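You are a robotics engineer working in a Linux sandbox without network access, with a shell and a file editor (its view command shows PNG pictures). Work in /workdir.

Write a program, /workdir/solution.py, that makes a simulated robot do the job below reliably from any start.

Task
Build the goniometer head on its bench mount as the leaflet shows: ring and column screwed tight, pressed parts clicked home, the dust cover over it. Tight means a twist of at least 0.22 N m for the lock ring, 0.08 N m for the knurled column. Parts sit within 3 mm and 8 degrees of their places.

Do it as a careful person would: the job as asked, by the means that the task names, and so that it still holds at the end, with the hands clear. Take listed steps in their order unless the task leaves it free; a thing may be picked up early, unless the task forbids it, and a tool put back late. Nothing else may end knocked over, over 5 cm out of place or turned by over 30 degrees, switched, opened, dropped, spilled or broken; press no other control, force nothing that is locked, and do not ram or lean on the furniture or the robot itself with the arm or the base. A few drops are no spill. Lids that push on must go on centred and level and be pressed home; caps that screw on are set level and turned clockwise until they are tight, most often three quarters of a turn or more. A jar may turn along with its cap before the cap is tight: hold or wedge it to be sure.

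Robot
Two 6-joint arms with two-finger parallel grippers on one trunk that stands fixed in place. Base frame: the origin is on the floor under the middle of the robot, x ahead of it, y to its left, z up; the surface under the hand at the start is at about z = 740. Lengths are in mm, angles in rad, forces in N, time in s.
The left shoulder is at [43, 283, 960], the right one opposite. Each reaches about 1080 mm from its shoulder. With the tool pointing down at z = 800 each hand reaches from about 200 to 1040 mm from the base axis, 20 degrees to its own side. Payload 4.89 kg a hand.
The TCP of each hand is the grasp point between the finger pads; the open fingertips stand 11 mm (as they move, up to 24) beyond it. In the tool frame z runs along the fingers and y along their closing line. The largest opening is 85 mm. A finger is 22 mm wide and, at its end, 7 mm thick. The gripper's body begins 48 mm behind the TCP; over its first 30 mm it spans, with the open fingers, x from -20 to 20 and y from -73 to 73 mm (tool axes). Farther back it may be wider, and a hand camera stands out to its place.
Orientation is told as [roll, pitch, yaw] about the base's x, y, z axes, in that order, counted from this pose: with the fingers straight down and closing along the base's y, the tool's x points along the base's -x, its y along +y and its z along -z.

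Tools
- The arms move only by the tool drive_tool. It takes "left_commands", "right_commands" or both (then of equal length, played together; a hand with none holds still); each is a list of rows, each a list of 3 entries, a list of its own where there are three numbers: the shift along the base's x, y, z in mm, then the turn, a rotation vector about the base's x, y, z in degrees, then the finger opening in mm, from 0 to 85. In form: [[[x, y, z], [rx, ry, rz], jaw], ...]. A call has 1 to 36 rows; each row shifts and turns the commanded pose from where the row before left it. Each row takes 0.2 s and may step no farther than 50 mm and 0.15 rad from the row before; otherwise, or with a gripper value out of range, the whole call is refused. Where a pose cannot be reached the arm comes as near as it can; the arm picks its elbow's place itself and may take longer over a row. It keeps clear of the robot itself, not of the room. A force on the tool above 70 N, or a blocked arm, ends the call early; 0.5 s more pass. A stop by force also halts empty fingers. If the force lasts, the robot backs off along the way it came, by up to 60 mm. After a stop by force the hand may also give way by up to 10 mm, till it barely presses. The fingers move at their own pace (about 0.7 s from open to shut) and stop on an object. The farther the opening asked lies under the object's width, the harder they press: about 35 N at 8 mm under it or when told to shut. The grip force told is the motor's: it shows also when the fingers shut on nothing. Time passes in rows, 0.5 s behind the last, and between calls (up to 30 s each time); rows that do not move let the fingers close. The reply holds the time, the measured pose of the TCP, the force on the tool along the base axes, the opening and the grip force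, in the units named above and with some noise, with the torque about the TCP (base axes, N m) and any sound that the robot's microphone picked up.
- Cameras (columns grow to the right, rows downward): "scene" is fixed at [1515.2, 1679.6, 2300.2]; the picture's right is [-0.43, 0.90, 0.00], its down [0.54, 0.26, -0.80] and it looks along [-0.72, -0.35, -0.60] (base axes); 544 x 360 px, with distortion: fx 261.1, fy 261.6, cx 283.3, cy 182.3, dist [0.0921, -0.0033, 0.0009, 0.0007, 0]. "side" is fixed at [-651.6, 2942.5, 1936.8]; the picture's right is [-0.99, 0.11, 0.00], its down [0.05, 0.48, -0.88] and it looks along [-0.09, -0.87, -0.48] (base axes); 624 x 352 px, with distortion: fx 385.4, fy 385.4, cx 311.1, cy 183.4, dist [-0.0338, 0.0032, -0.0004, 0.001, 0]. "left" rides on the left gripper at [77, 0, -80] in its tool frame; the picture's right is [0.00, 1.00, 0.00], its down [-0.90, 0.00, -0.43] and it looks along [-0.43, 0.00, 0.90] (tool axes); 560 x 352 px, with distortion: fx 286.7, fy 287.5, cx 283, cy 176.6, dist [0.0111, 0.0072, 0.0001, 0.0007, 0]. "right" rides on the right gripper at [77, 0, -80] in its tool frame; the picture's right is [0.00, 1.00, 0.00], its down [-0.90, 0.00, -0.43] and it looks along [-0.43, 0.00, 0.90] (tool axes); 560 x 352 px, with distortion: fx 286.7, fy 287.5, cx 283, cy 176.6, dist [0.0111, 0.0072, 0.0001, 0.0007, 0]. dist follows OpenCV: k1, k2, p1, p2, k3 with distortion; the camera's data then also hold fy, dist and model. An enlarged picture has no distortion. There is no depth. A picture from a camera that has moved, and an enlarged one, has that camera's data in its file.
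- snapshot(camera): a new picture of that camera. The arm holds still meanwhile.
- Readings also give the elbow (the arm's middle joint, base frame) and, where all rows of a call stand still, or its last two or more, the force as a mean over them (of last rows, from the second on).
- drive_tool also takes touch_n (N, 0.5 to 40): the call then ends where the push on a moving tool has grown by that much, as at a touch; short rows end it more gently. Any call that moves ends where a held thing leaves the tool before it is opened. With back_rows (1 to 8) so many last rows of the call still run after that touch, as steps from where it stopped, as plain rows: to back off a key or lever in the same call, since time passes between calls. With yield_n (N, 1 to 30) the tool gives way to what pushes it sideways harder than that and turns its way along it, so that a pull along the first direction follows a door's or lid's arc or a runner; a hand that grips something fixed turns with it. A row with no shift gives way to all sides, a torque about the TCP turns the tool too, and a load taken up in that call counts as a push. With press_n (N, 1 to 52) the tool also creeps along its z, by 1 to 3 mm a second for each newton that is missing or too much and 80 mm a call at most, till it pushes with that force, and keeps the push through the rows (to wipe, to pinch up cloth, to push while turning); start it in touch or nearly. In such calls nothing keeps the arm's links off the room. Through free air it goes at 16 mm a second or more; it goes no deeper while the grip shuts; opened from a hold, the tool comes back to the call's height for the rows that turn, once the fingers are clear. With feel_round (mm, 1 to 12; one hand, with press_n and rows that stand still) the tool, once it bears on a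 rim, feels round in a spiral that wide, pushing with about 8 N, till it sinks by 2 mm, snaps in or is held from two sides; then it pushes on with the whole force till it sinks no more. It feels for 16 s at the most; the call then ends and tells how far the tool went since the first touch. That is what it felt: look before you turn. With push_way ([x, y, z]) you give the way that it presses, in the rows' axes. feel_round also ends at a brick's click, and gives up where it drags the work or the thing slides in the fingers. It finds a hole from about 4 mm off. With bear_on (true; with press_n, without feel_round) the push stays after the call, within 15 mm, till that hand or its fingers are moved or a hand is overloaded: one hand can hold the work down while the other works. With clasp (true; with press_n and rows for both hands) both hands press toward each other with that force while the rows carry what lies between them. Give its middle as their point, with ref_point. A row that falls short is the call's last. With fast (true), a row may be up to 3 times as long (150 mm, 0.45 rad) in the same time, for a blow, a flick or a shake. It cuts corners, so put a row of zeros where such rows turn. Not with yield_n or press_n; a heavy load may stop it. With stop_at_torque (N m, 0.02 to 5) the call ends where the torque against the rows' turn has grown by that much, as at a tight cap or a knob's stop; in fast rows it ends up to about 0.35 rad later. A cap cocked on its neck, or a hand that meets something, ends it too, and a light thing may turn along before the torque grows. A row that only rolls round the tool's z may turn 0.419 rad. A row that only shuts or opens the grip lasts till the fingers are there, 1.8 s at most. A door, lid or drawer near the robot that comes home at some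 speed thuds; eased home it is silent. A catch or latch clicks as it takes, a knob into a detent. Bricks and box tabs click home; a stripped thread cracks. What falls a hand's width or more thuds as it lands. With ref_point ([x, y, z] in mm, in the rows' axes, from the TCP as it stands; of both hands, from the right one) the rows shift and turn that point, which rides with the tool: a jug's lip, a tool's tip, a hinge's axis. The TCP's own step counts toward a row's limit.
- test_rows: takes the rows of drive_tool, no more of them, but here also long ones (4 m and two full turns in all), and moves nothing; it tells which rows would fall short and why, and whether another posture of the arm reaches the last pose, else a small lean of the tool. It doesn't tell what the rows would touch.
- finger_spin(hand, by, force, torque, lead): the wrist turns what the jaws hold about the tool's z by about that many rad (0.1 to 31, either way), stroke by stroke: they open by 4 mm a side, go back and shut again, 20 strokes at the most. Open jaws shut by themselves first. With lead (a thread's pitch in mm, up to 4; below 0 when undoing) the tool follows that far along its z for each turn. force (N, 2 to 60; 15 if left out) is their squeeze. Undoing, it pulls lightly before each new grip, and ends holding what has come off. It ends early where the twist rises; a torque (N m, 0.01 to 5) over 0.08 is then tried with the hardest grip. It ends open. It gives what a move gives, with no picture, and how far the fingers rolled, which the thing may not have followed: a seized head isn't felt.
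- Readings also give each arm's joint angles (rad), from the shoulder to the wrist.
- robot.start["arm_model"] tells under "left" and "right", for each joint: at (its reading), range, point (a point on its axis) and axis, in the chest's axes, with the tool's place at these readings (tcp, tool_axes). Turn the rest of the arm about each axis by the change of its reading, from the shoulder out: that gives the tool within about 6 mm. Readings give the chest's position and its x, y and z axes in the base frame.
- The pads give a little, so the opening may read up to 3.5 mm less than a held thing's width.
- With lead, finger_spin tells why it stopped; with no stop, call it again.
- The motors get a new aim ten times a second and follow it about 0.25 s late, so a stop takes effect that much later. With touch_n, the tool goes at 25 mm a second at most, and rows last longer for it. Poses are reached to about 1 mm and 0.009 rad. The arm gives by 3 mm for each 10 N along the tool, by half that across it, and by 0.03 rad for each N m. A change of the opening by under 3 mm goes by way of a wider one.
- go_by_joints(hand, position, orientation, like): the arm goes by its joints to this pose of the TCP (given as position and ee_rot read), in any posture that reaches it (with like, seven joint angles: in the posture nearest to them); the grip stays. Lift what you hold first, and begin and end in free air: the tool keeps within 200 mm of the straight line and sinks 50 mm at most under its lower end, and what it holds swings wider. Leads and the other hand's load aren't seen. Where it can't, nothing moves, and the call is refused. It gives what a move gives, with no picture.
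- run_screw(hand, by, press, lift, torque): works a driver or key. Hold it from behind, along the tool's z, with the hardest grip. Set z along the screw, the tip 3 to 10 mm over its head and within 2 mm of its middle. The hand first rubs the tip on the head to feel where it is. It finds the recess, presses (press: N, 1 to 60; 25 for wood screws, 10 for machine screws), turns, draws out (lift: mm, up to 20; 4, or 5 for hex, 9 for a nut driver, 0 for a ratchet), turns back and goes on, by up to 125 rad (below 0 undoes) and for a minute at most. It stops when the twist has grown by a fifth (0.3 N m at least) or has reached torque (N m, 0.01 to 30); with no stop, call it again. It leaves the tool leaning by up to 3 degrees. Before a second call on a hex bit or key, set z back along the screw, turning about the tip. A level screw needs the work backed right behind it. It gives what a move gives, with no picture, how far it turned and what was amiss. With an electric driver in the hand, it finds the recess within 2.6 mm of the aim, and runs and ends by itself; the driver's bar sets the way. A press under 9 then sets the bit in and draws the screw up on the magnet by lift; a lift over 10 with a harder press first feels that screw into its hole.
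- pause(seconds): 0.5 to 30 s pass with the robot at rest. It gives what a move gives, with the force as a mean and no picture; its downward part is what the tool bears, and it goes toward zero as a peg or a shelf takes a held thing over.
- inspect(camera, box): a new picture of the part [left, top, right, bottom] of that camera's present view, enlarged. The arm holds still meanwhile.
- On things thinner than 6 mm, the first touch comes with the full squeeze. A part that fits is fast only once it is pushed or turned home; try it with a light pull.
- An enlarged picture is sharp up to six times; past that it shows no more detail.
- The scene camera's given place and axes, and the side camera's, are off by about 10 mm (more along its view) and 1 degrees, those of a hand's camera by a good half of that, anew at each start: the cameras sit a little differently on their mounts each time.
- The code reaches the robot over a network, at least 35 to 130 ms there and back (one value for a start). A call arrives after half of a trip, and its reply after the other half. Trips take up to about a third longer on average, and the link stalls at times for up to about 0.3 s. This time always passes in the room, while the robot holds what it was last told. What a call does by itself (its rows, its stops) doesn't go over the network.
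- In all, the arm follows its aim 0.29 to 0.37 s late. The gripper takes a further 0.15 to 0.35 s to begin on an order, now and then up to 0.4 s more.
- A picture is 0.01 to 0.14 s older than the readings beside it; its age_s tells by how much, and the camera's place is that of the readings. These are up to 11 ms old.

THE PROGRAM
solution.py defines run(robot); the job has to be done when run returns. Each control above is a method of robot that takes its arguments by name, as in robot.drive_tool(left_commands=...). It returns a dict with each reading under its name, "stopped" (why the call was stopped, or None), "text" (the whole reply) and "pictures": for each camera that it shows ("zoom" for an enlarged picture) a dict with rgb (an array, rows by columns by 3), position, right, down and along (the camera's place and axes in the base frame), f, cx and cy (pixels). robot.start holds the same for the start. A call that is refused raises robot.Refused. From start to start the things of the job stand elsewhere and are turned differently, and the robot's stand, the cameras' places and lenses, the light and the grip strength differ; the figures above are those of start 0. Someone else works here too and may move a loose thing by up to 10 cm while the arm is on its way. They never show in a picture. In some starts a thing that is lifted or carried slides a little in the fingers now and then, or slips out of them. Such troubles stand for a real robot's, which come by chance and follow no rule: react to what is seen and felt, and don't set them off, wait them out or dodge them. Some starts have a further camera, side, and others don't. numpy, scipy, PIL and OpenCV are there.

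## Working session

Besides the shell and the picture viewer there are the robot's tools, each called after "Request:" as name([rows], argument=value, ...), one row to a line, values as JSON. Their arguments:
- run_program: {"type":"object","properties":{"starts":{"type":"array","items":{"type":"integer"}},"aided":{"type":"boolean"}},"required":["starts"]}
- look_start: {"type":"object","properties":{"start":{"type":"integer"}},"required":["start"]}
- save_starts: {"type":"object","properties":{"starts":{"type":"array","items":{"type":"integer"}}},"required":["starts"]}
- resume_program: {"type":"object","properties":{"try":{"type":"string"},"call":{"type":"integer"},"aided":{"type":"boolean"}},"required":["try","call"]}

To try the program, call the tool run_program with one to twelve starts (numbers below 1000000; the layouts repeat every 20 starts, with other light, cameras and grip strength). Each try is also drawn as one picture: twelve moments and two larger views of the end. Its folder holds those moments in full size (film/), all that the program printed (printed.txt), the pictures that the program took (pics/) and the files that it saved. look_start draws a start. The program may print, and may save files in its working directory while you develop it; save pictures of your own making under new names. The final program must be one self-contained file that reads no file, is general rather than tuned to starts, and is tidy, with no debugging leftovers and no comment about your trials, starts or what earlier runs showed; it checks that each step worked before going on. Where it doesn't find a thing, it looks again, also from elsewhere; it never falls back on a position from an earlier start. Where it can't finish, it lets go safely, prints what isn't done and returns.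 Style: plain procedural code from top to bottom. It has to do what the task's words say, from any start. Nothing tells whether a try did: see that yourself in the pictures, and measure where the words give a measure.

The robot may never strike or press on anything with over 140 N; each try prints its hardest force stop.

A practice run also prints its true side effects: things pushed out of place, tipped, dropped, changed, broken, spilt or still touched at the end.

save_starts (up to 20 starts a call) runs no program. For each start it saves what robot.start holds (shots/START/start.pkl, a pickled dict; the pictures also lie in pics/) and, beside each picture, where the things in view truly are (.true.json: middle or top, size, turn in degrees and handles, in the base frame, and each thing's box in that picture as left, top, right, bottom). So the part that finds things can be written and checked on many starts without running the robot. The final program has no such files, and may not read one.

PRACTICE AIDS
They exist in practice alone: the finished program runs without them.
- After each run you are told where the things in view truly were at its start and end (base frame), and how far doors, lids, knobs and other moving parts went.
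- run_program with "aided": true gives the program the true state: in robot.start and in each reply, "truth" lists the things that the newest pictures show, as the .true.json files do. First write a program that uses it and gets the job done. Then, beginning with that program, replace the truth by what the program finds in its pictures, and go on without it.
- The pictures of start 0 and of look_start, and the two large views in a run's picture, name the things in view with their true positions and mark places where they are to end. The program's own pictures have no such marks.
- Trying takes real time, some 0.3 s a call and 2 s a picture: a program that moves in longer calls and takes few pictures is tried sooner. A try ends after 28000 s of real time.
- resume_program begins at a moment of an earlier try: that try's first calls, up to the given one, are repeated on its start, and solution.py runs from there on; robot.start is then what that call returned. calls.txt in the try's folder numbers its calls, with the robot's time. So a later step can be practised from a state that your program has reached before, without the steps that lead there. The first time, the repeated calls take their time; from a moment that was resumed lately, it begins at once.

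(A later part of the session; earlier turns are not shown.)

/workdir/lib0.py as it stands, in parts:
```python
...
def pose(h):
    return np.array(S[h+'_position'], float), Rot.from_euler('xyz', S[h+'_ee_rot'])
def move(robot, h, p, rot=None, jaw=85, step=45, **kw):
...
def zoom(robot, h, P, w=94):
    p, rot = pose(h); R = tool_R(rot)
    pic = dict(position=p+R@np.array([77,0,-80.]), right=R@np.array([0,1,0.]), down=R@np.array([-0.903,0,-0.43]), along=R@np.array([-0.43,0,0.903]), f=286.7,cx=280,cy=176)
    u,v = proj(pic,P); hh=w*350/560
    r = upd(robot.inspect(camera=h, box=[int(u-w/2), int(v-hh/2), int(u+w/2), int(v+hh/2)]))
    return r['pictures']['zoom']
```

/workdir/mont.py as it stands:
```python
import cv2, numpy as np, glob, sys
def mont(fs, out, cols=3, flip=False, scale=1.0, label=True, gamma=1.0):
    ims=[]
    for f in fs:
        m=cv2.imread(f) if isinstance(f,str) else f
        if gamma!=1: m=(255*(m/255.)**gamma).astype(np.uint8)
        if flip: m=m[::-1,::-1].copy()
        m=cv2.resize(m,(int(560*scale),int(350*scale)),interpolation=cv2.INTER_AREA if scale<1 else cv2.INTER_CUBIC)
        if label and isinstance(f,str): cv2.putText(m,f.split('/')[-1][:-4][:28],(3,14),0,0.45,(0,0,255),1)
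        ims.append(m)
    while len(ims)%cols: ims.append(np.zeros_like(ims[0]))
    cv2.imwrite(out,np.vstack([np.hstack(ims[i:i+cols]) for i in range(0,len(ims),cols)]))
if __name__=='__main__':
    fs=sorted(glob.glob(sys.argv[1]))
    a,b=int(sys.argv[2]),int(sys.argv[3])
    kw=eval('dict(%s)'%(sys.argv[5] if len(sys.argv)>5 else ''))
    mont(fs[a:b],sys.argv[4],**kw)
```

```bash
cd /workdir; cat > vis.py <<'EOF'
import numpy as np, cv2, json, glob, math
from scipy.spatial import ConvexHull
from scipy.spatial.transform import Rotation as Rot
np.set_printoptions(precision=2,suppress=True,linewidth=200)

def frame(p=(0,0,0), R=None, yaw=0.0):
    T = np.eye(4); T[:3,3] = p
    T[:3,:3] = Rot.from_euler('z', yaw, degrees=True).as_matrix() if R is None else R
    return T
def twist(v): return frame(v[:3], Rot.from_rotvec(v[3:]).as_matrix())
def put(T, P): return np.asarray(P) @ T[:3,:3].T + T[:3,3]
inv = np.linalg.inv

def load(f, D=np.eye(4)):
    j = json.load(open(f[:-4]+'.json')); rgb = cv2.imread(f)[:,:,::-1].copy()
    R = Rot.from_matrix(np.array([j['right'], j['down'], j['along']]).T).as_matrix()
    return dict(rgb=rgb, given=frame(j['position'], R), T=frame(j['position'], R)@D, f=j['f'], c=np.array([j['cx']-0.5, j['cy']-0.5]))
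def project(view, P):
    q = put(inv(view['T']), P)
    return view['c'] + view['f']*q[...,:2]/q[...,2:]
def rays(view, uv):
    uv=np.asarray(uv,float)
    d=np.concatenate([(uv-view['c'])/view['f'], np.ones(uv.shape[:-1]+(1,))],-1)
    return d@view['T'][:3,:3].T
def on_plane(view, uv, z):
    d=rays(view,uv); o=view['T'][:3,3]
    return o+d*((z-o[2])/d[...,2:])
def rectify(view, T, z, half, scale=12):
    n=int(2*half*scale); g=(np.arange(n)+0.5)/scale-half
    X,Y=np.meshgrid(g,-g); uv=project(view,put(T,np.dstack([X,Y,0*X+z]))).astype(np.float32)
    return cv2.remap(view['rgb'],uv[...,0],uv[...,1],cv2.INTER_CUBIC)
def gradients(view):
    if 'gx' not in view:
        g = cv2.GaussianBlur(np.log(view['rgb'].astype(np.float32)+20),(0,0),0.9)
        view['gx']=cv2.Sobel(g,-1,1,0)/8; view['gy']=cv2.Sobel(g,-1,0,1)/8
    return view['gx'],view['gy']
def search(view, uv, n, reach):
    gx,gy=gradients(view)
    k=np.arange(-math.ceil(reach)-1,math.ceil(reach)+2)
    t=np.c_[-n[:,1],n[:,0]]
    a=0;b=0
    for s in (-2,0,2):
        m=(uv[:,None]+k[None,:,None]*n[:,None]+s*t[:,None]).astype(np.float32)
        X=cv2.remap(gx,m[...,0],m[...,1],cv2.INTER_LINEAR); Y=cv2.remap(gy,m[...,0],m[...,1],cv2.INTER_LINEAR)
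        a=a+(X*n[:,None,:1]+Y*n[:,None,1:])/3; b=b+(X*t[:,None,:1]+Y*t[:,None,1:])/3
    s=np.maximum(np.linalg.norm(a,axis=2)-np.linalg.norm(b,axis=2),0)
    peak=(s[:,1:-1]>=s[:,:-2])&(s[:,1:-1]>s[:,2:])
    w=np.sqrt(s[:,1:-1])*peak*np.exp(-0.5*(k[1:-1]/(0.8*reach))**2)
    i=w.argmax(1)+1; r=np.arange(len(uv))
    l,m,h=s[r,i-1],s[r,i],s[r,i+1]
    return k[i]+np.clip(0.5*(l-h)/np.minimum(l-2*m+h,-1e-9),-.5,.5), m*(w.max(1)>0)
EOF
cat > cal0.py <<'EOF'
from vis import *
from scipy.optimize import least_squares
import re,ast,sys
from lib0 import tool_R
fs=sorted(glob.glob('runs/004_start0/pics/*zoom.png'))
V=[load(f) for f in fs[40:44]]
# mount circles: r, z, x
from mont import mont
M=frame((670,-30,748))
ims=[]
for z in (14,30,38):
    for v in V[:4]:
        m=rectify(v,M,z,40,6)[:,:,::-1].copy()
        for k in range(-40,41,10):
            cv2.line(m,(int((k+40)*6),0),(int((k+40)*6),480),(0,0,255),1); cv2.line(m,(0,int((k+40)*6)),(480,int((k+40)*6)),(0,0,255),1)
        ims.append(m)
cv2.imwrite('v/a.png',np.vstack([np.hstack(ims[i:i+4]) for i in (0,4,8)]))
EOF
python3 cal0.py
```

```text
(no output)
```

View /workdir/v/a.png

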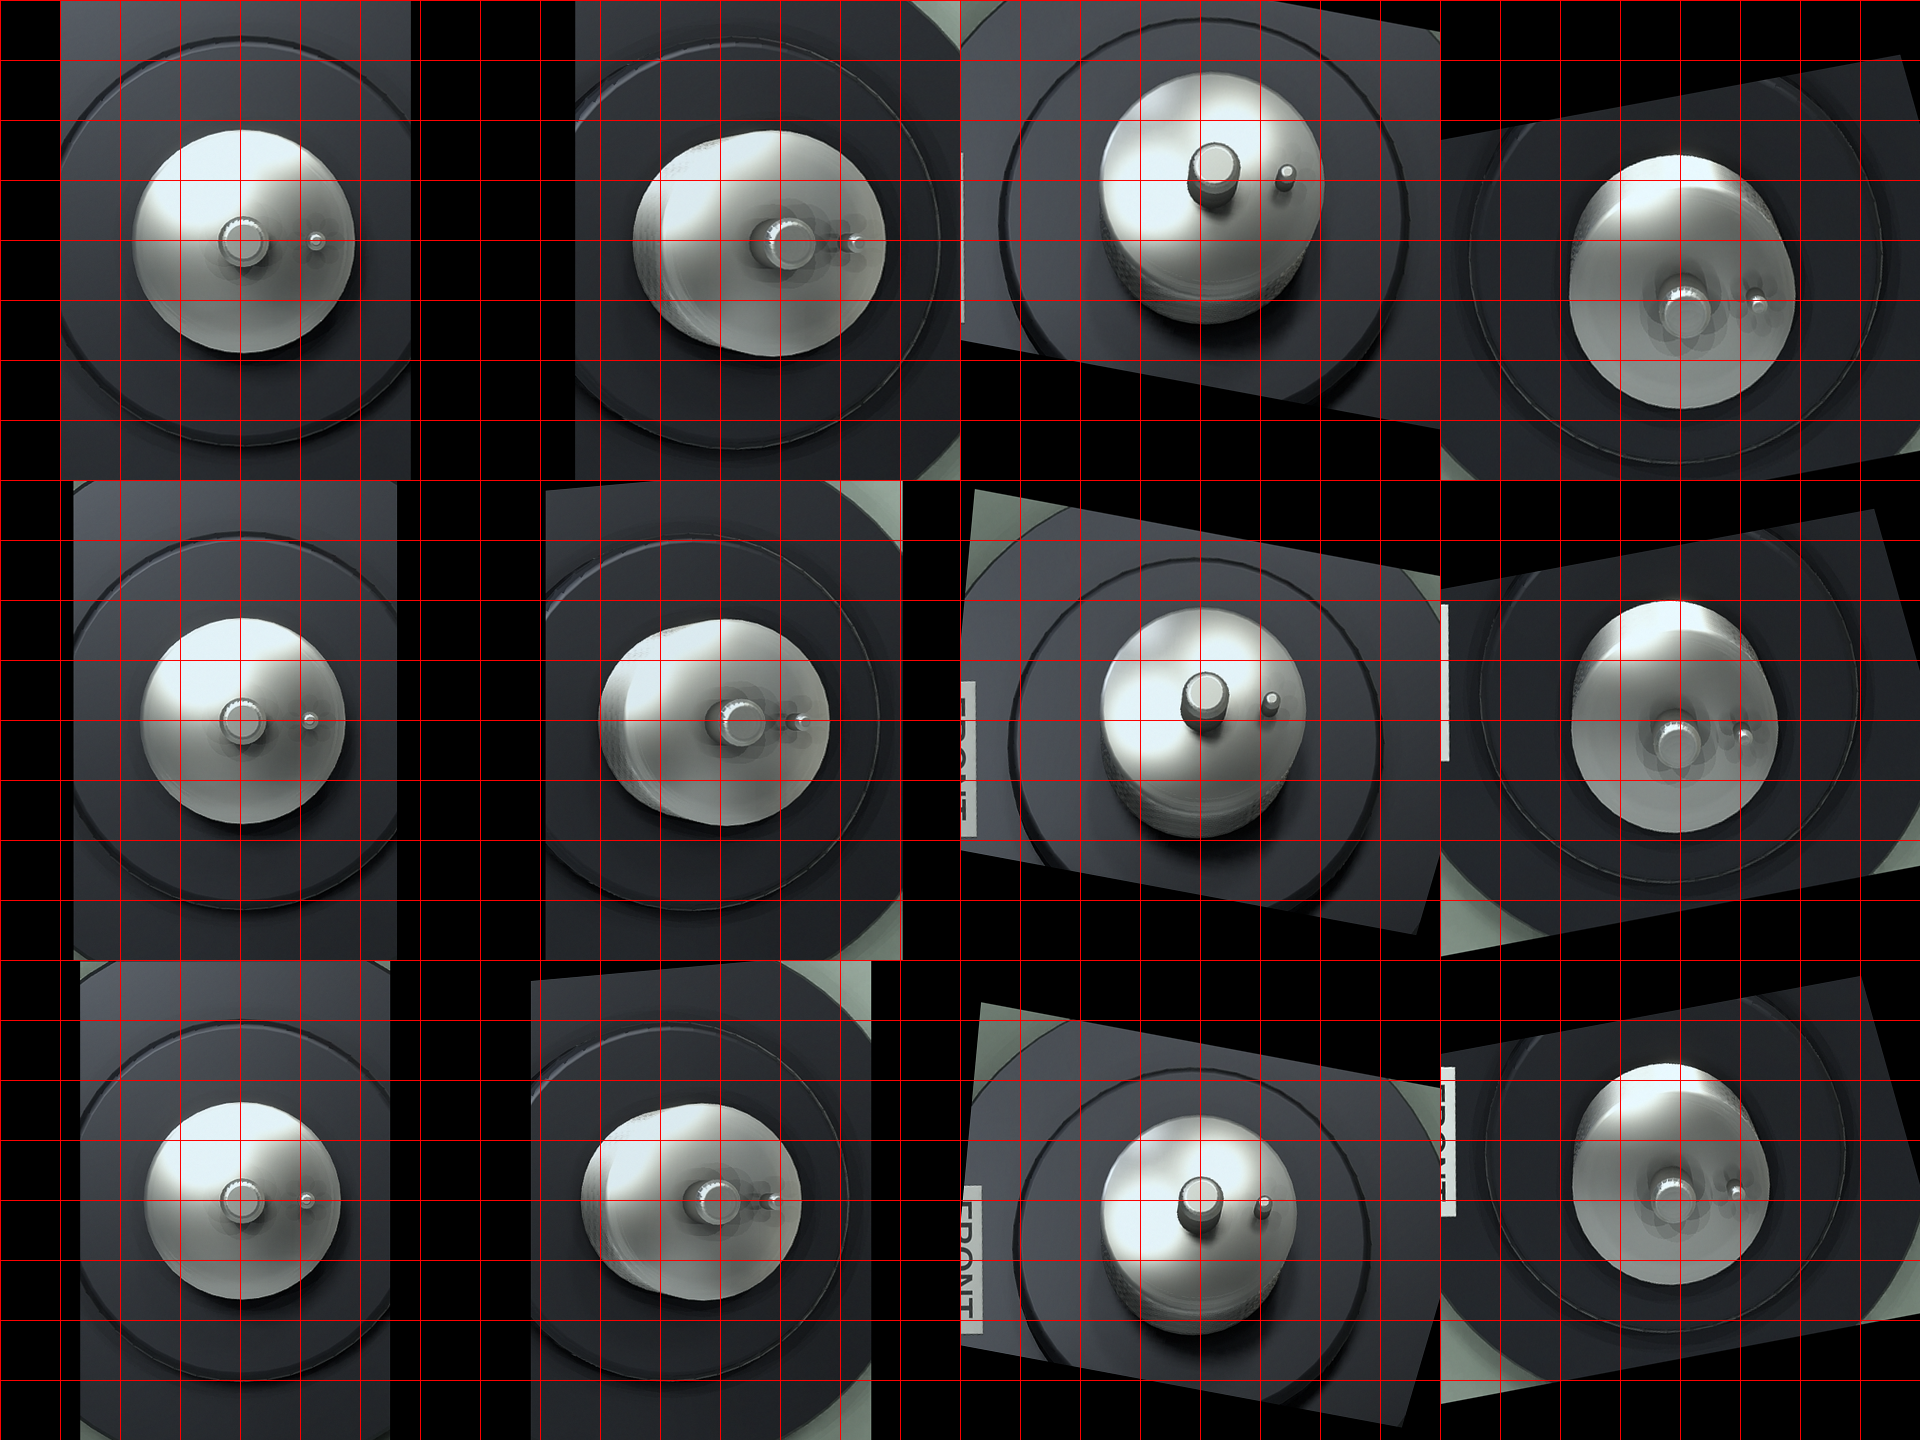

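```bash
cd /workdir; cat > lib1.py <<'EOF'
import numpy as np, cv2, math, pickle, time
from scipy.spatial.transform import Rotation as Rot
np.set_printoptions(precision=2,suppress=True,linewidth=200)
R0 = np.diag([-1.0, 1.0, -1.0])
S = {}; AIM={}; JAW={'left':85,'right':85}; LOG=[]
inv=np.linalg.inv
def frame(p=(0,0,0), R=None, yaw=0.0):
    T = np.eye(4); T[:3,3] = p
    T[:3,:3] = Rot.from_euler('z', yaw, degrees=True).as_matrix() if R is None else R
    return T
def put(T, P): return np.asarray(P) @ T[:3,:3].T + T[:3,3]
def tool(p,yaw=0,pitch=0,roll=0): return frame(p,Rot.from_euler('xyz',[roll,pitch,yaw],degrees=True).as_matrix()@R0)
CAM=frame((77,0,-80),np.array([[0,1,0],[-0.9028,0,-0.43],[-0.43,0,0.9028]]).T)
def upd(r):
    S.update({k: v for k, v in r.items() if k not in ('pictures',)})
    return r
def pose(h): return frame(S[h+'_position'], Rot.from_euler('xyz', S[h+'_ee_rot']).as_matrix()@R0)
def begin(robot):
    S['robot']=robot; upd(robot.start)
    for h in JAW: AIM[h]=pose(h); JAW[h]=S[h+'_opening'] if S[h+'_opening']<85 else 85
def drive(h,rows,**kw):
    return upd(S['robot'].drive_tool(**{h+'_commands': [[list(map(float,a)),list(map(float,b)),float(c)] for a,b,c in rows]}, **kw))
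Z=[0,0,0]
def move(h, T, jaw=None, step=45, settle=0, **kw):
    if jaw is not None: JAW[h]=jaw
    d=T[:3,3]-AIM[h][:3,3]; rv=Rot.from_matrix(T[:3,:3]@AIM[h][:3,:3].T).as_rotvec()
    n = max(1, int(math.ceil(max(np.linalg.norm(d)/step, np.linalg.norm(rv)/0.14))))
    rows = [[d/n, np.degrees(rv/n), JAW[h]]]*n+[[Z,Z,JAW[h]]]*settle
    while rows:
        r = drive(h,rows[:36],**kw); rows = rows[36:]
        if r['stopped']: break
    AIM[h]=T.copy()
    if r['stopped'] or np.linalg.norm(pose(h)[:3,3]-T[:3,3])>4 or 'press_n' in kw or 'yield_n' in kw:
        print('  short',h,r['stopped'],pose(h)[:3,3],T[:3,3]); AIM[h]=pose(h)
    return r
def shift(h,d,**kw): return move(h,frame(d)@AIM[h],**kw)
def grip(h,jaw):
    JAW[h]=jaw; return drive(h,[[Z,Z,jaw]])
def aim(P, yaw, pitch, dist):
    T=tool(Z,yaw,pitch); T[:3,3]=np.array(P,float)-put(T@CAM,[0,0,dist]); return T
def zoom(h, P, w=94, tag=''):
    q=put(inv(pose(h)@CAM),P); u,v=q[:2]/q[2]*287+[283,176]; hh=w*350/560
    u=np.clip(u,w/2,560-w/2); v=np.clip(v,hh/2,352-hh/2)
    r = upd(S['robot'].inspect(camera=h, box=[int(u-w/2), int(v-hh/2), int(u+w/2), int(v+hh/2)]))
    LOG.append(dict(tag=tag,hand=h,pic=r['pictures']['zoom'],left=pose('left'),right=pose('right'),joints=S[h+'_joint angles'],open=(S['left_opening'],S['right_opening'])))
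    return r['pictures']['zoom']
def show(tag,h):
    print(tag,h,S['clock'],S[h+'_position'],S[h+'_ee_rot'],'F',S[h+'_contact_force'],'M',S[h+'_moment'],'op',S[h+'_opening'],S[h+'_grip_force'],'|',' '.join(l for l in S['text'].split('\n') if not l.startswith(('left_','right_','clock','chest','left joints','right joints'))))
def save(): pickle.dump(LOG,open('log.pkl','wb'))
EOF
cat lib1.py > solution.py; cat >> solution.py <<'EOF'
def tip(w): return np.interp(w,[0,12,20,30,40,50,60,85],[23.9,24.3,24.1,23.5,22.3,20.7,18.8,10.8])
def run(robot):
    begin(robot)
    things={t['name']:t for t in robot.start['truth']}
    if 'pin cup' not in things or things['pin cup']['tilt']==0 and abs(things['pin cup']['centre'][0]-508)>2:
        # calibration views
        m=np.array(things['bench mount']['centre']); m[2]=775
        for h,o,s in (('right','left',1),('left','right',-1)):
            move(o,tool((450,s*450,1100)))
            move(h,tool((m[0],m[1],1000)))
            for yaw,pitch,d in [(0,0,300),(0,0,200),(0,20,200),(0,-20,200),(45,0,200),(90,0,200),(90,-20,200),(90,0,300),(135,0,200),(90,0,160),(0,0,160),(-45,0,200),(-90,0,200),(-90,-20,200),(-90,0,300),(-135,0,200),(-90,0,160),(0,0,200),(0,-45,250)]:
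                move(h,aim(m,yaw,pitch,d),settle=4); zoom(h,m,int(max(94,287*190/d)),'mount'); zoom(h,m,94,'mount6')
            move(h,aim(m,0,-61,200),settle=4); zoom(h,m,94,'side');zoom(h,m,180,'side')
            move(h,tool((450,0,1000)))
        save(); return
    G={'head base':(28,0,12),'lock ring':(50,0,5),'lower slide':(30,0,4),'upper slide':(30,0,4),'rail plate':(30,90,3),'knurled column':(22,0,16),'pin cup':(18,0,8),'stop pin':(12,0,18),'orange sample pin':(12,0,7)}
    for h,o,s,names in (('left','right',-1,['head base','lock ring','lower slide','upper slide']),('right','left',1,['rail plate','knurled column','pin cup','stop pin','orange sample pin'])):
        P=np.array([520,s*150,1020.])
        move(h,tool((500,-s*200,1050)))
        move(o,tool((500,s*400,1080)));move(o,tool((500,s*400,1080),-90*s)); move(o,aim(P+[0,s*0,0],-90*s,-64.5,200))
        for n in names:
            t=things[n]; w,dy,dz=G[n]
            yaw=t['yaw']+90+dy if 'slide' in n or 'rail' in n else 0
            if n in('pin cup','orange sample pin'): yaw=30+0
            yaw=(yaw+90)%180-90
            z=t['foot_top_z'][0]+dz+tip(w)
            c=t['centre']
            move(h,tool((c[0],c[1],960),yaw),jaw=w+14)
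            move(h,tool((c[0],c[1],z+30),yaw)); move(h,tool((c[0],c[1],z),yaw),step=8,settle=2)
            grip(h,w-8); show(n,h)
            move(h,tool((c[0],c[1],960),yaw),step=25)
            for k,(y,p) in enumerate([(0,0),(-90*s,0),(-90*s,60),(45*s,0)]):
                T=tool(Z,y,p); T[:3,3]=P-put(T,[0,0,20]); move(h,T,settle=4)
                zoom(o,P,94 if w<25 else 120,n)
                if k==0: zoom(h,P,140 if w<25 else 240,n+' own')
            move(h,tool((c[0],c[1],960),yaw)); move(h,tool((c[0],c[1],z+20),yaw)); move(h,tool((c[0],c[1],z),yaw),step=8)
            grip(h,w+14); move(h,tool((c[0],c[1],960),yaw))
        move(o,tool((500,s*400,1080),-90*s)); move(o,tool((500,s*400,1080)))
    save()
EOF
```

```text
(no output)
```

Request:
run_program(starts=[8,16], aided=true)

```text
start 8: the program ran to its end; ended at 343 s after 183 calls; force stops 0; side effects: none; picture: runs/007_start8/film.png
truly, at the start (base frame, mm): head base middle [389.0, 161.0, 755.0], turned 7.0 degrees; lower slide middle [689.0, 94.0, 757.0], turned -93.0 degrees; upper slide middle [551.0, 266.0, 758.0], turned -17.0 degrees; orange sample pin middle [520.0, -230.0, 771.0], turned -90.0 degrees; dust cover middle [349.0, -219.0, 820.0], turned -137.0 degrees; lock ring middle [488.0, 207.0, 756.0], turned 2.0 degrees; rail plate middle [645.0, -126.0, 755.0], turned -76.0 degrees; stop pin middle [587.0, -302.0, 755.0], turned 35.0 degrees; stop pin middle [650.0, -213.0, 763.0], turned -129.0 degrees; knurled column middle [543.0, -148.0, 763.0], turned 129.0 degrees; pin cup middle [508.0, -211.0, 755.0], turned 0.0 degrees; bench mount middle [570.0, 20.0, 767.0], turned -90.0 degrees; goniometer head board middle [590.0, 20.0, 752.0],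 turned -90.0 degrees; goniometer head leaflet middle [867.0, 40.0, 873.0], turned -90.0 degrees
truly, at the end (base frame, mm): head base middle [387.0, 162.0, 755.0], turned 10.0 degrees; lower slide middle [688.0, 93.0, 757.0], turned -93.0 degrees; upper slide middle [551.0, 265.0, 758.0], turned -17.0 degrees; orange sample pin middle [518.0, -226.0, 768.0], turned -143.0 degrees; dust cover middle [349.0, -219.0, 820.0], turned -137.0 degrees; lock ring middle [489.0, 207.0, 756.0], turned 5.0 degrees; rail plate middle [647.0, -127.0, 755.0], turned -76.0 degrees; stop pin middle [587.0, -302.0, 755.0], turned 35.0 degrees; stop pin middle [648.0, -211.0, 763.0], turned -126.0 degrees; knurled column middle [543.0, -148.0, 763.0], turned 128.0 degrees; pin cup middle [509.0, -213.0, 755.0], turned 0.0 degrees; bench mount middle [570.0, 20.0, 767.0], turned -90.0 degrees; goniometer head board middle [590.0, 20.0, 752.0], turned -90.0 degrees
truly, parts that move: brown carton back top flap turns from 90 (shut) to 0 (open) degrees: 0 at the start, 0 to 0 on the way, 0 at the end
the measured one [ 512.4 -276.4 1064.1] [ 520.   -244.64 1055.17]
head base left 16.2 [388.9, 163.3, 774.0] [0.002, 0.002, 0.0] F [0.7, 1.0, -0.3] M [-0.04, -0.04, 0.01] op 25.5 25.3 | hardest press of base, trunk or arm so far: 44 N stops so far: 1
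  short left None [ 520.4 -147.5 1036.6] [ 520. -150. 1040.]
  short left None [391.9 159.  962.3] [389. 161. 960.]
  short left None [384.3 162.4 960.4] [389. 161. 960.]
lock ring left 49.6 [489.7, 205.7, 777.0] [-0.005, -0.004, -0.002] F [-3.1, -1.6, 9.0] M [-0.29, -0.05, -0.1] op 50.0 29.7 | hardest press of base, trunk or arm so far: 44 N stops so far: 1
  short left None [490.4 207.2 777. ] [488.  207.  773.7]
lower slide left 85.1 [690.0, 92.9, 772.9] [0.007, 0.002, -0.056] F [0.1, 0.8, 0.3] M [0.01, 0.0, 0.0] op 30.1 29.5 | hardest press of base, trunk or arm so far: 44 N stops so far: 1
upper slide left 119.4 [550.3, 265.3, 773.9] [0.002, 0.005, 1.278] F [0.0, 0.3, -0.3] M [0.0, -0.01, 0.01] op 30.1 29.1 | hardest press of base, trunk or arm so far: 44 N stops so far: 1
rail plate right 171.2 [645.7, -124.9, 774.0] [-0.002, -0.002, -1.325] F [0.5, 1.2, 0.1] M [-0.01, 0.05, 0.0] op 30.1 29.6 | hardest press of base, trunk or arm so far: 44 N stops so far: 1
  short right None [ 641.6 -123.8  793.8] [ 645.  -126.   794.5]
  short right None [ 546.4 -149.6  961.5] [ 543. -148.  960.]
knurled column right 208.2 [542.1, -147.6, 787.9] [-0.005, 0.002, 0.002] F [1.4, 0.1, 0.4] M [-0.03, 0.02, -0.01] op 22.0 29.1 | hardest press of base, trunk or arm so far: 44 N stops so far: 1
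pin cup right 244.8 [507.8, -208.8, 784.2] [-0.003, 0.003, 0.529] F [-1.5, 1.9, 5.0] M [0.05, 0.04, -0.01] op 11.0 2.3 | hardest press of base, trunk or arm so far: 44 N stops so far: 1
  short right None [ 506.1 -210.   786.1] [ 508.   -211.    780.15]
  short right None [ 650.5 -210.3  955. ] [ 650. -213.  960.]
stop pin right 277.8 [651.2, -213.3, 793.0] [0.0, 0.0, 0.005] F [-0.5, 0.4, -0.3] M [-0.04, 0.02, -0.01] op 11.9 18.3 | hardest press of base, trunk or arm so far: 44 N stops so far: 1
  short right None [ 519.7  146.6 1042.9] [ 520.  150. 1040.]
  short right None [ 650.1 -211.3  794.1] [ 650.  -213.   790.3]
  short right None [ 651.  -215.1  956.7] [ 650. -213.  960.]
orange sample pin right 311.0 [519.6, -228.2, 791.6] [-0.005, -0.001, 0.522] F [1.8, -2.1, 0.6] M [-0.05, -0.03, 0.0] op 12.9 23.3 | hardest press of base, trunk or arm so far: 44 N stops so far: 1
  short right None [ 519.  -226.   961.3] [ 520. -230.  960.]

start 16: the program ran to its end; ended at 126 s after 126 calls; force stops 0; side effects: none; picture: runs/007_start16/film.png
truly, at the start (base frame, mm): head base middle [594.0, 164.0, 763.0], turned -169.0 degrees; lower slide middle [749.0, 243.0, 757.0], turned 56.0 degrees; orange sample pin middle [570.0, -280.0, 771.0], turned -90.0 degrees; dust cover middle [579.0, -407.0, 820.0], turned -1.0 degrees; lock ring middle [673.0, 186.0, 756.0], turned 146.0 degrees; rail plate middle [733.0, -123.0, 755.0], turned -75.0 degrees; stop pin middle [486.0, -105.0, 746.0], turned -89.0 degrees; knurled column middle [479.0, 58.0, 755.0], turned -83.0 degrees; pin cup middle [518.0, 37.0, 755.0], turned 19.0 degrees; bench mount middle [620.0, -30.0, 767.0], turned -90.0 degrees; goniometer head board middle [640.0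, -30.0, 752.0], turned -90.0 degrees; goniometer head leaflet middle [890.0, -86.0, 873.0], turned -89.0 degrees
truly, at the end (base frame, mm): head base middle [594.0, 164.0, 763.0], turned -169.0 degrees; lower slide middle [749.0, 243.0, 757.0], turned 56.0 degrees; orange sample pin middle [570.0, -280.0, 771.0], turned -90.0 degrees; dust cover middle [579.0, -407.0, 820.0], turned -1.0 degrees; lock ring middle [673.0, 186.0, 756.0], turned 146.0 degrees; rail plate middle [733.0, -123.0, 755.0], turned -75.0 degrees; stop pin middle [486.0, -105.0, 746.0], turned -89.0 degrees; stop pin middle [495.0, -306.0, 746.0], turned 94.0 degrees; knurled column middle [479.0, 58.0, 755.0], turned -83.0 degrees; pin cup middle [518.0, 37.0, 755.0], turned 19.0 degrees; bench mount middle [620.0, -30.0, 767.0], turned -90.0 degrees; goniometer head board middle [640.0, -30.0, 752.0], turned -90.0 degrees
```

```bash
cd /workdir; head -5 runs/007_start8/printed.txt | cut -c1-400; cat runs/007_start16/printed.txt | cut -c1-300; python3 -c "
import pickle
from mont import *
L=pickle.load(open('runs/007_start8/log.pkl','rb'))
ims=[l['pic']['rgb'][:,:,::-1] for l in L]
print(len(ims))
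mont(ims[:25],'v/a.png',cols=5,flip=True,scale=0.7,gamma=0.75)
mont(ims[25:],'v/b.png',cols=5,flip=True,scale=0.7,gamma=0.65)
"
```

```text
  short right stopped in row 9 (right hand): the arm was blocked (forearm on something outside); the commanded pose is now the measured one [ 512.4 -276.4 1064.1] [ 520.   -244.64 1055.17]
head base left 16.2 [388.9, 163.3, 774.0] [0.002, 0.002, 0.0] F [0.7, 1.0, -0.3] M [-0.04, -0.04, 0.01] op 25.5 25.3 | hardest press of base, trunk or arm so far: 44 N stops so far: 1
  short left None [ 520.4 -147.5 1036.6] [ 520. -150. 1040.]
  short left None [391.9 159.  962.3] [389. 161. 960.]
  short left None [384.3 162.4 960.4] [389. 161. 960.]
45
```

View /workdir/v/a.png

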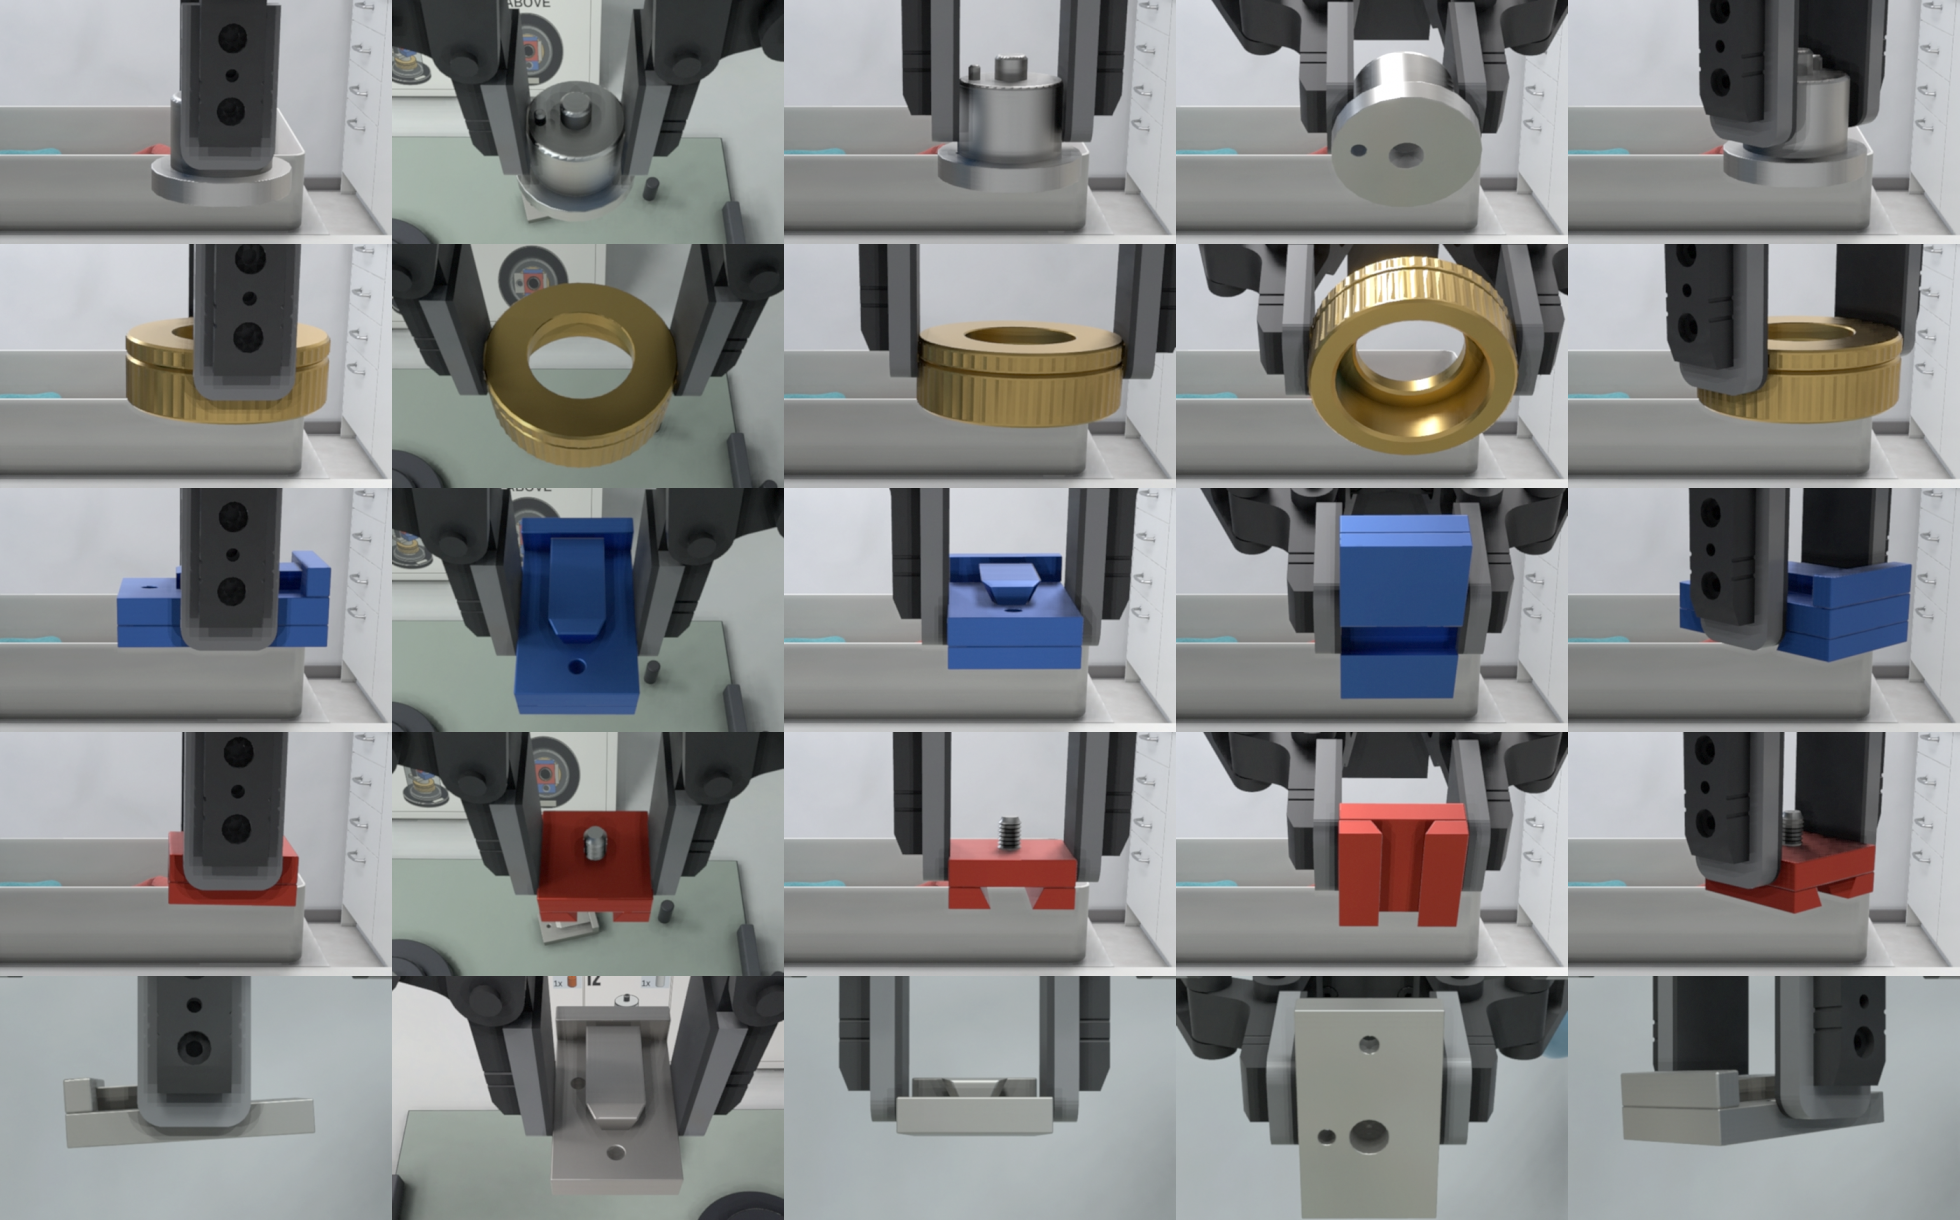

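View /workdir/v/b.png

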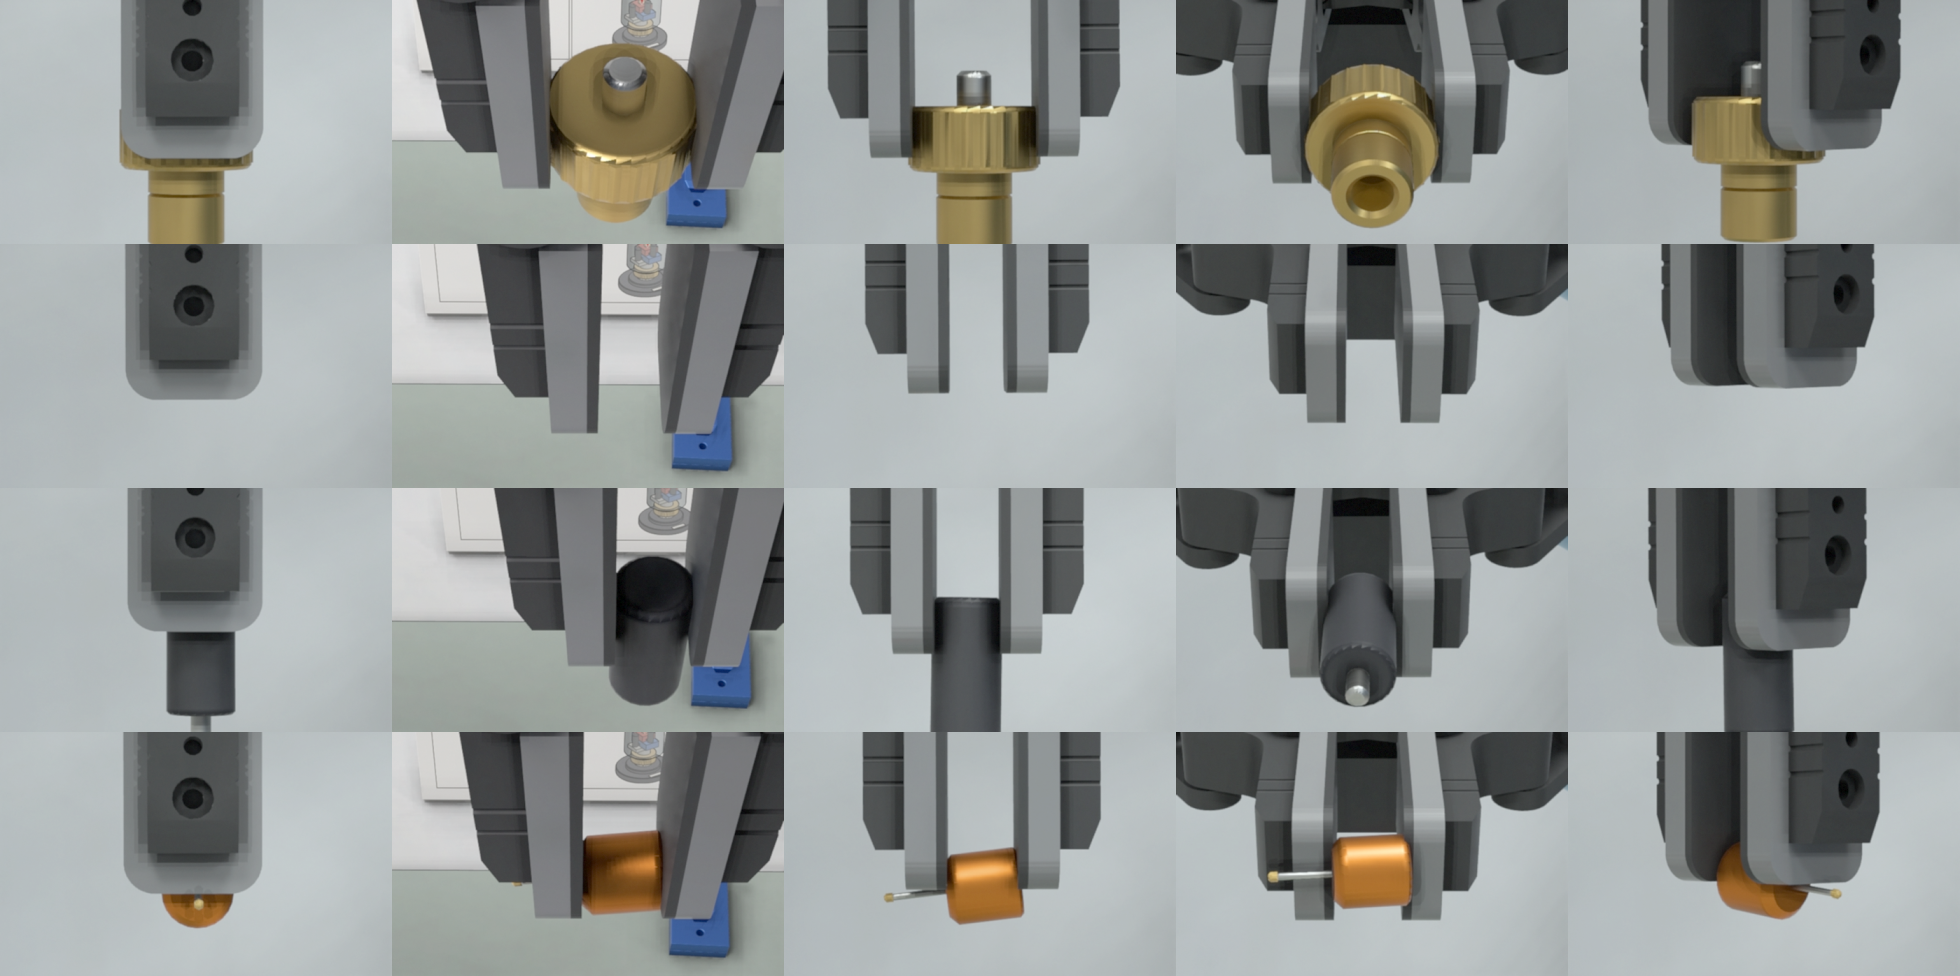

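```bash
cd /workdir; cat >> vis.py <<'EOF'
def mkview(pic, D=np.eye(4)):
    R = Rot.from_matrix(np.array([pic['right'], pic['down'], pic['along']]).T).as_matrix()
    G=frame(pic['position'], R)
    return dict(rgb=pic['rgb'], given=G, T=G@D, f=pic['f'], c=np.array([pic['cx']-0.5, pic['cy']-0.5]))
def ortho(view, T, box, scale=14, gamma=0.7, grid=5):
    """rectify onto the plane z=0 of T with a mm grid; box = x0,x1,y0,y1"""
    x0,x1,y0,y1=box
    X,Y=np.meshgrid(x0+(np.arange(int((x1-x0)*scale))+0.5)/scale, y1-(np.arange(int((y1-y0)*scale))+0.5)/scale)
    uv=project(view,put(T,np.dstack([X,Y,0*X]))).astype(np.float32)
    m=cv2.remap(view['rgb'],uv[...,0],uv[...,1],cv2.INTER_CUBIC)[:,:,::-1]
    m=(255*(m/255.)**gamma).astype(np.uint8).copy(); o=m.copy()
    for k in range(int(math.ceil(x0/grid))*grid,int(x1)+1,grid):
        u=int((k-x0)*scale); cv2.line(o,(u,0),(u,9999),(0,0,255),1); cv2.putText(m,str(k),(u+1,10),0,0.35,(255,0,0),1); cv2.putText(o,str(k),(u+1,10),0,0.35,(255,0,0),1)
    for k in range(int(math.ceil(y0/grid))*grid,int(y1)+1,grid):
        u=int((y1-k)*scale); cv2.line(o,(0,u),(9999,u),(0,0,255),1); cv2.putText(m,str(k),(1,u-1),0,0.35,(255,0,0),1); cv2.putText(o,str(k),(1,u-1),0,0.35,(255,0,0),1)
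    return cv2.addWeighted(m,0.65,o,0.35,0)
EOF
python3 -c "
import pickle
from mont import *
L=pickle.load(open('runs/007_start16/log.pkl','rb'))
ims=[l['pic']['rgb'][:,:,::-1] for l in L if l['tag']=='side']+[L[i]['pic']['rgb'][:,:,::-1] for i in (2,10)]
mont(ims,'v/a.png',cols=3,flip=True,scale=1,gamma=0.65)
"
```

```text
(no output)
```

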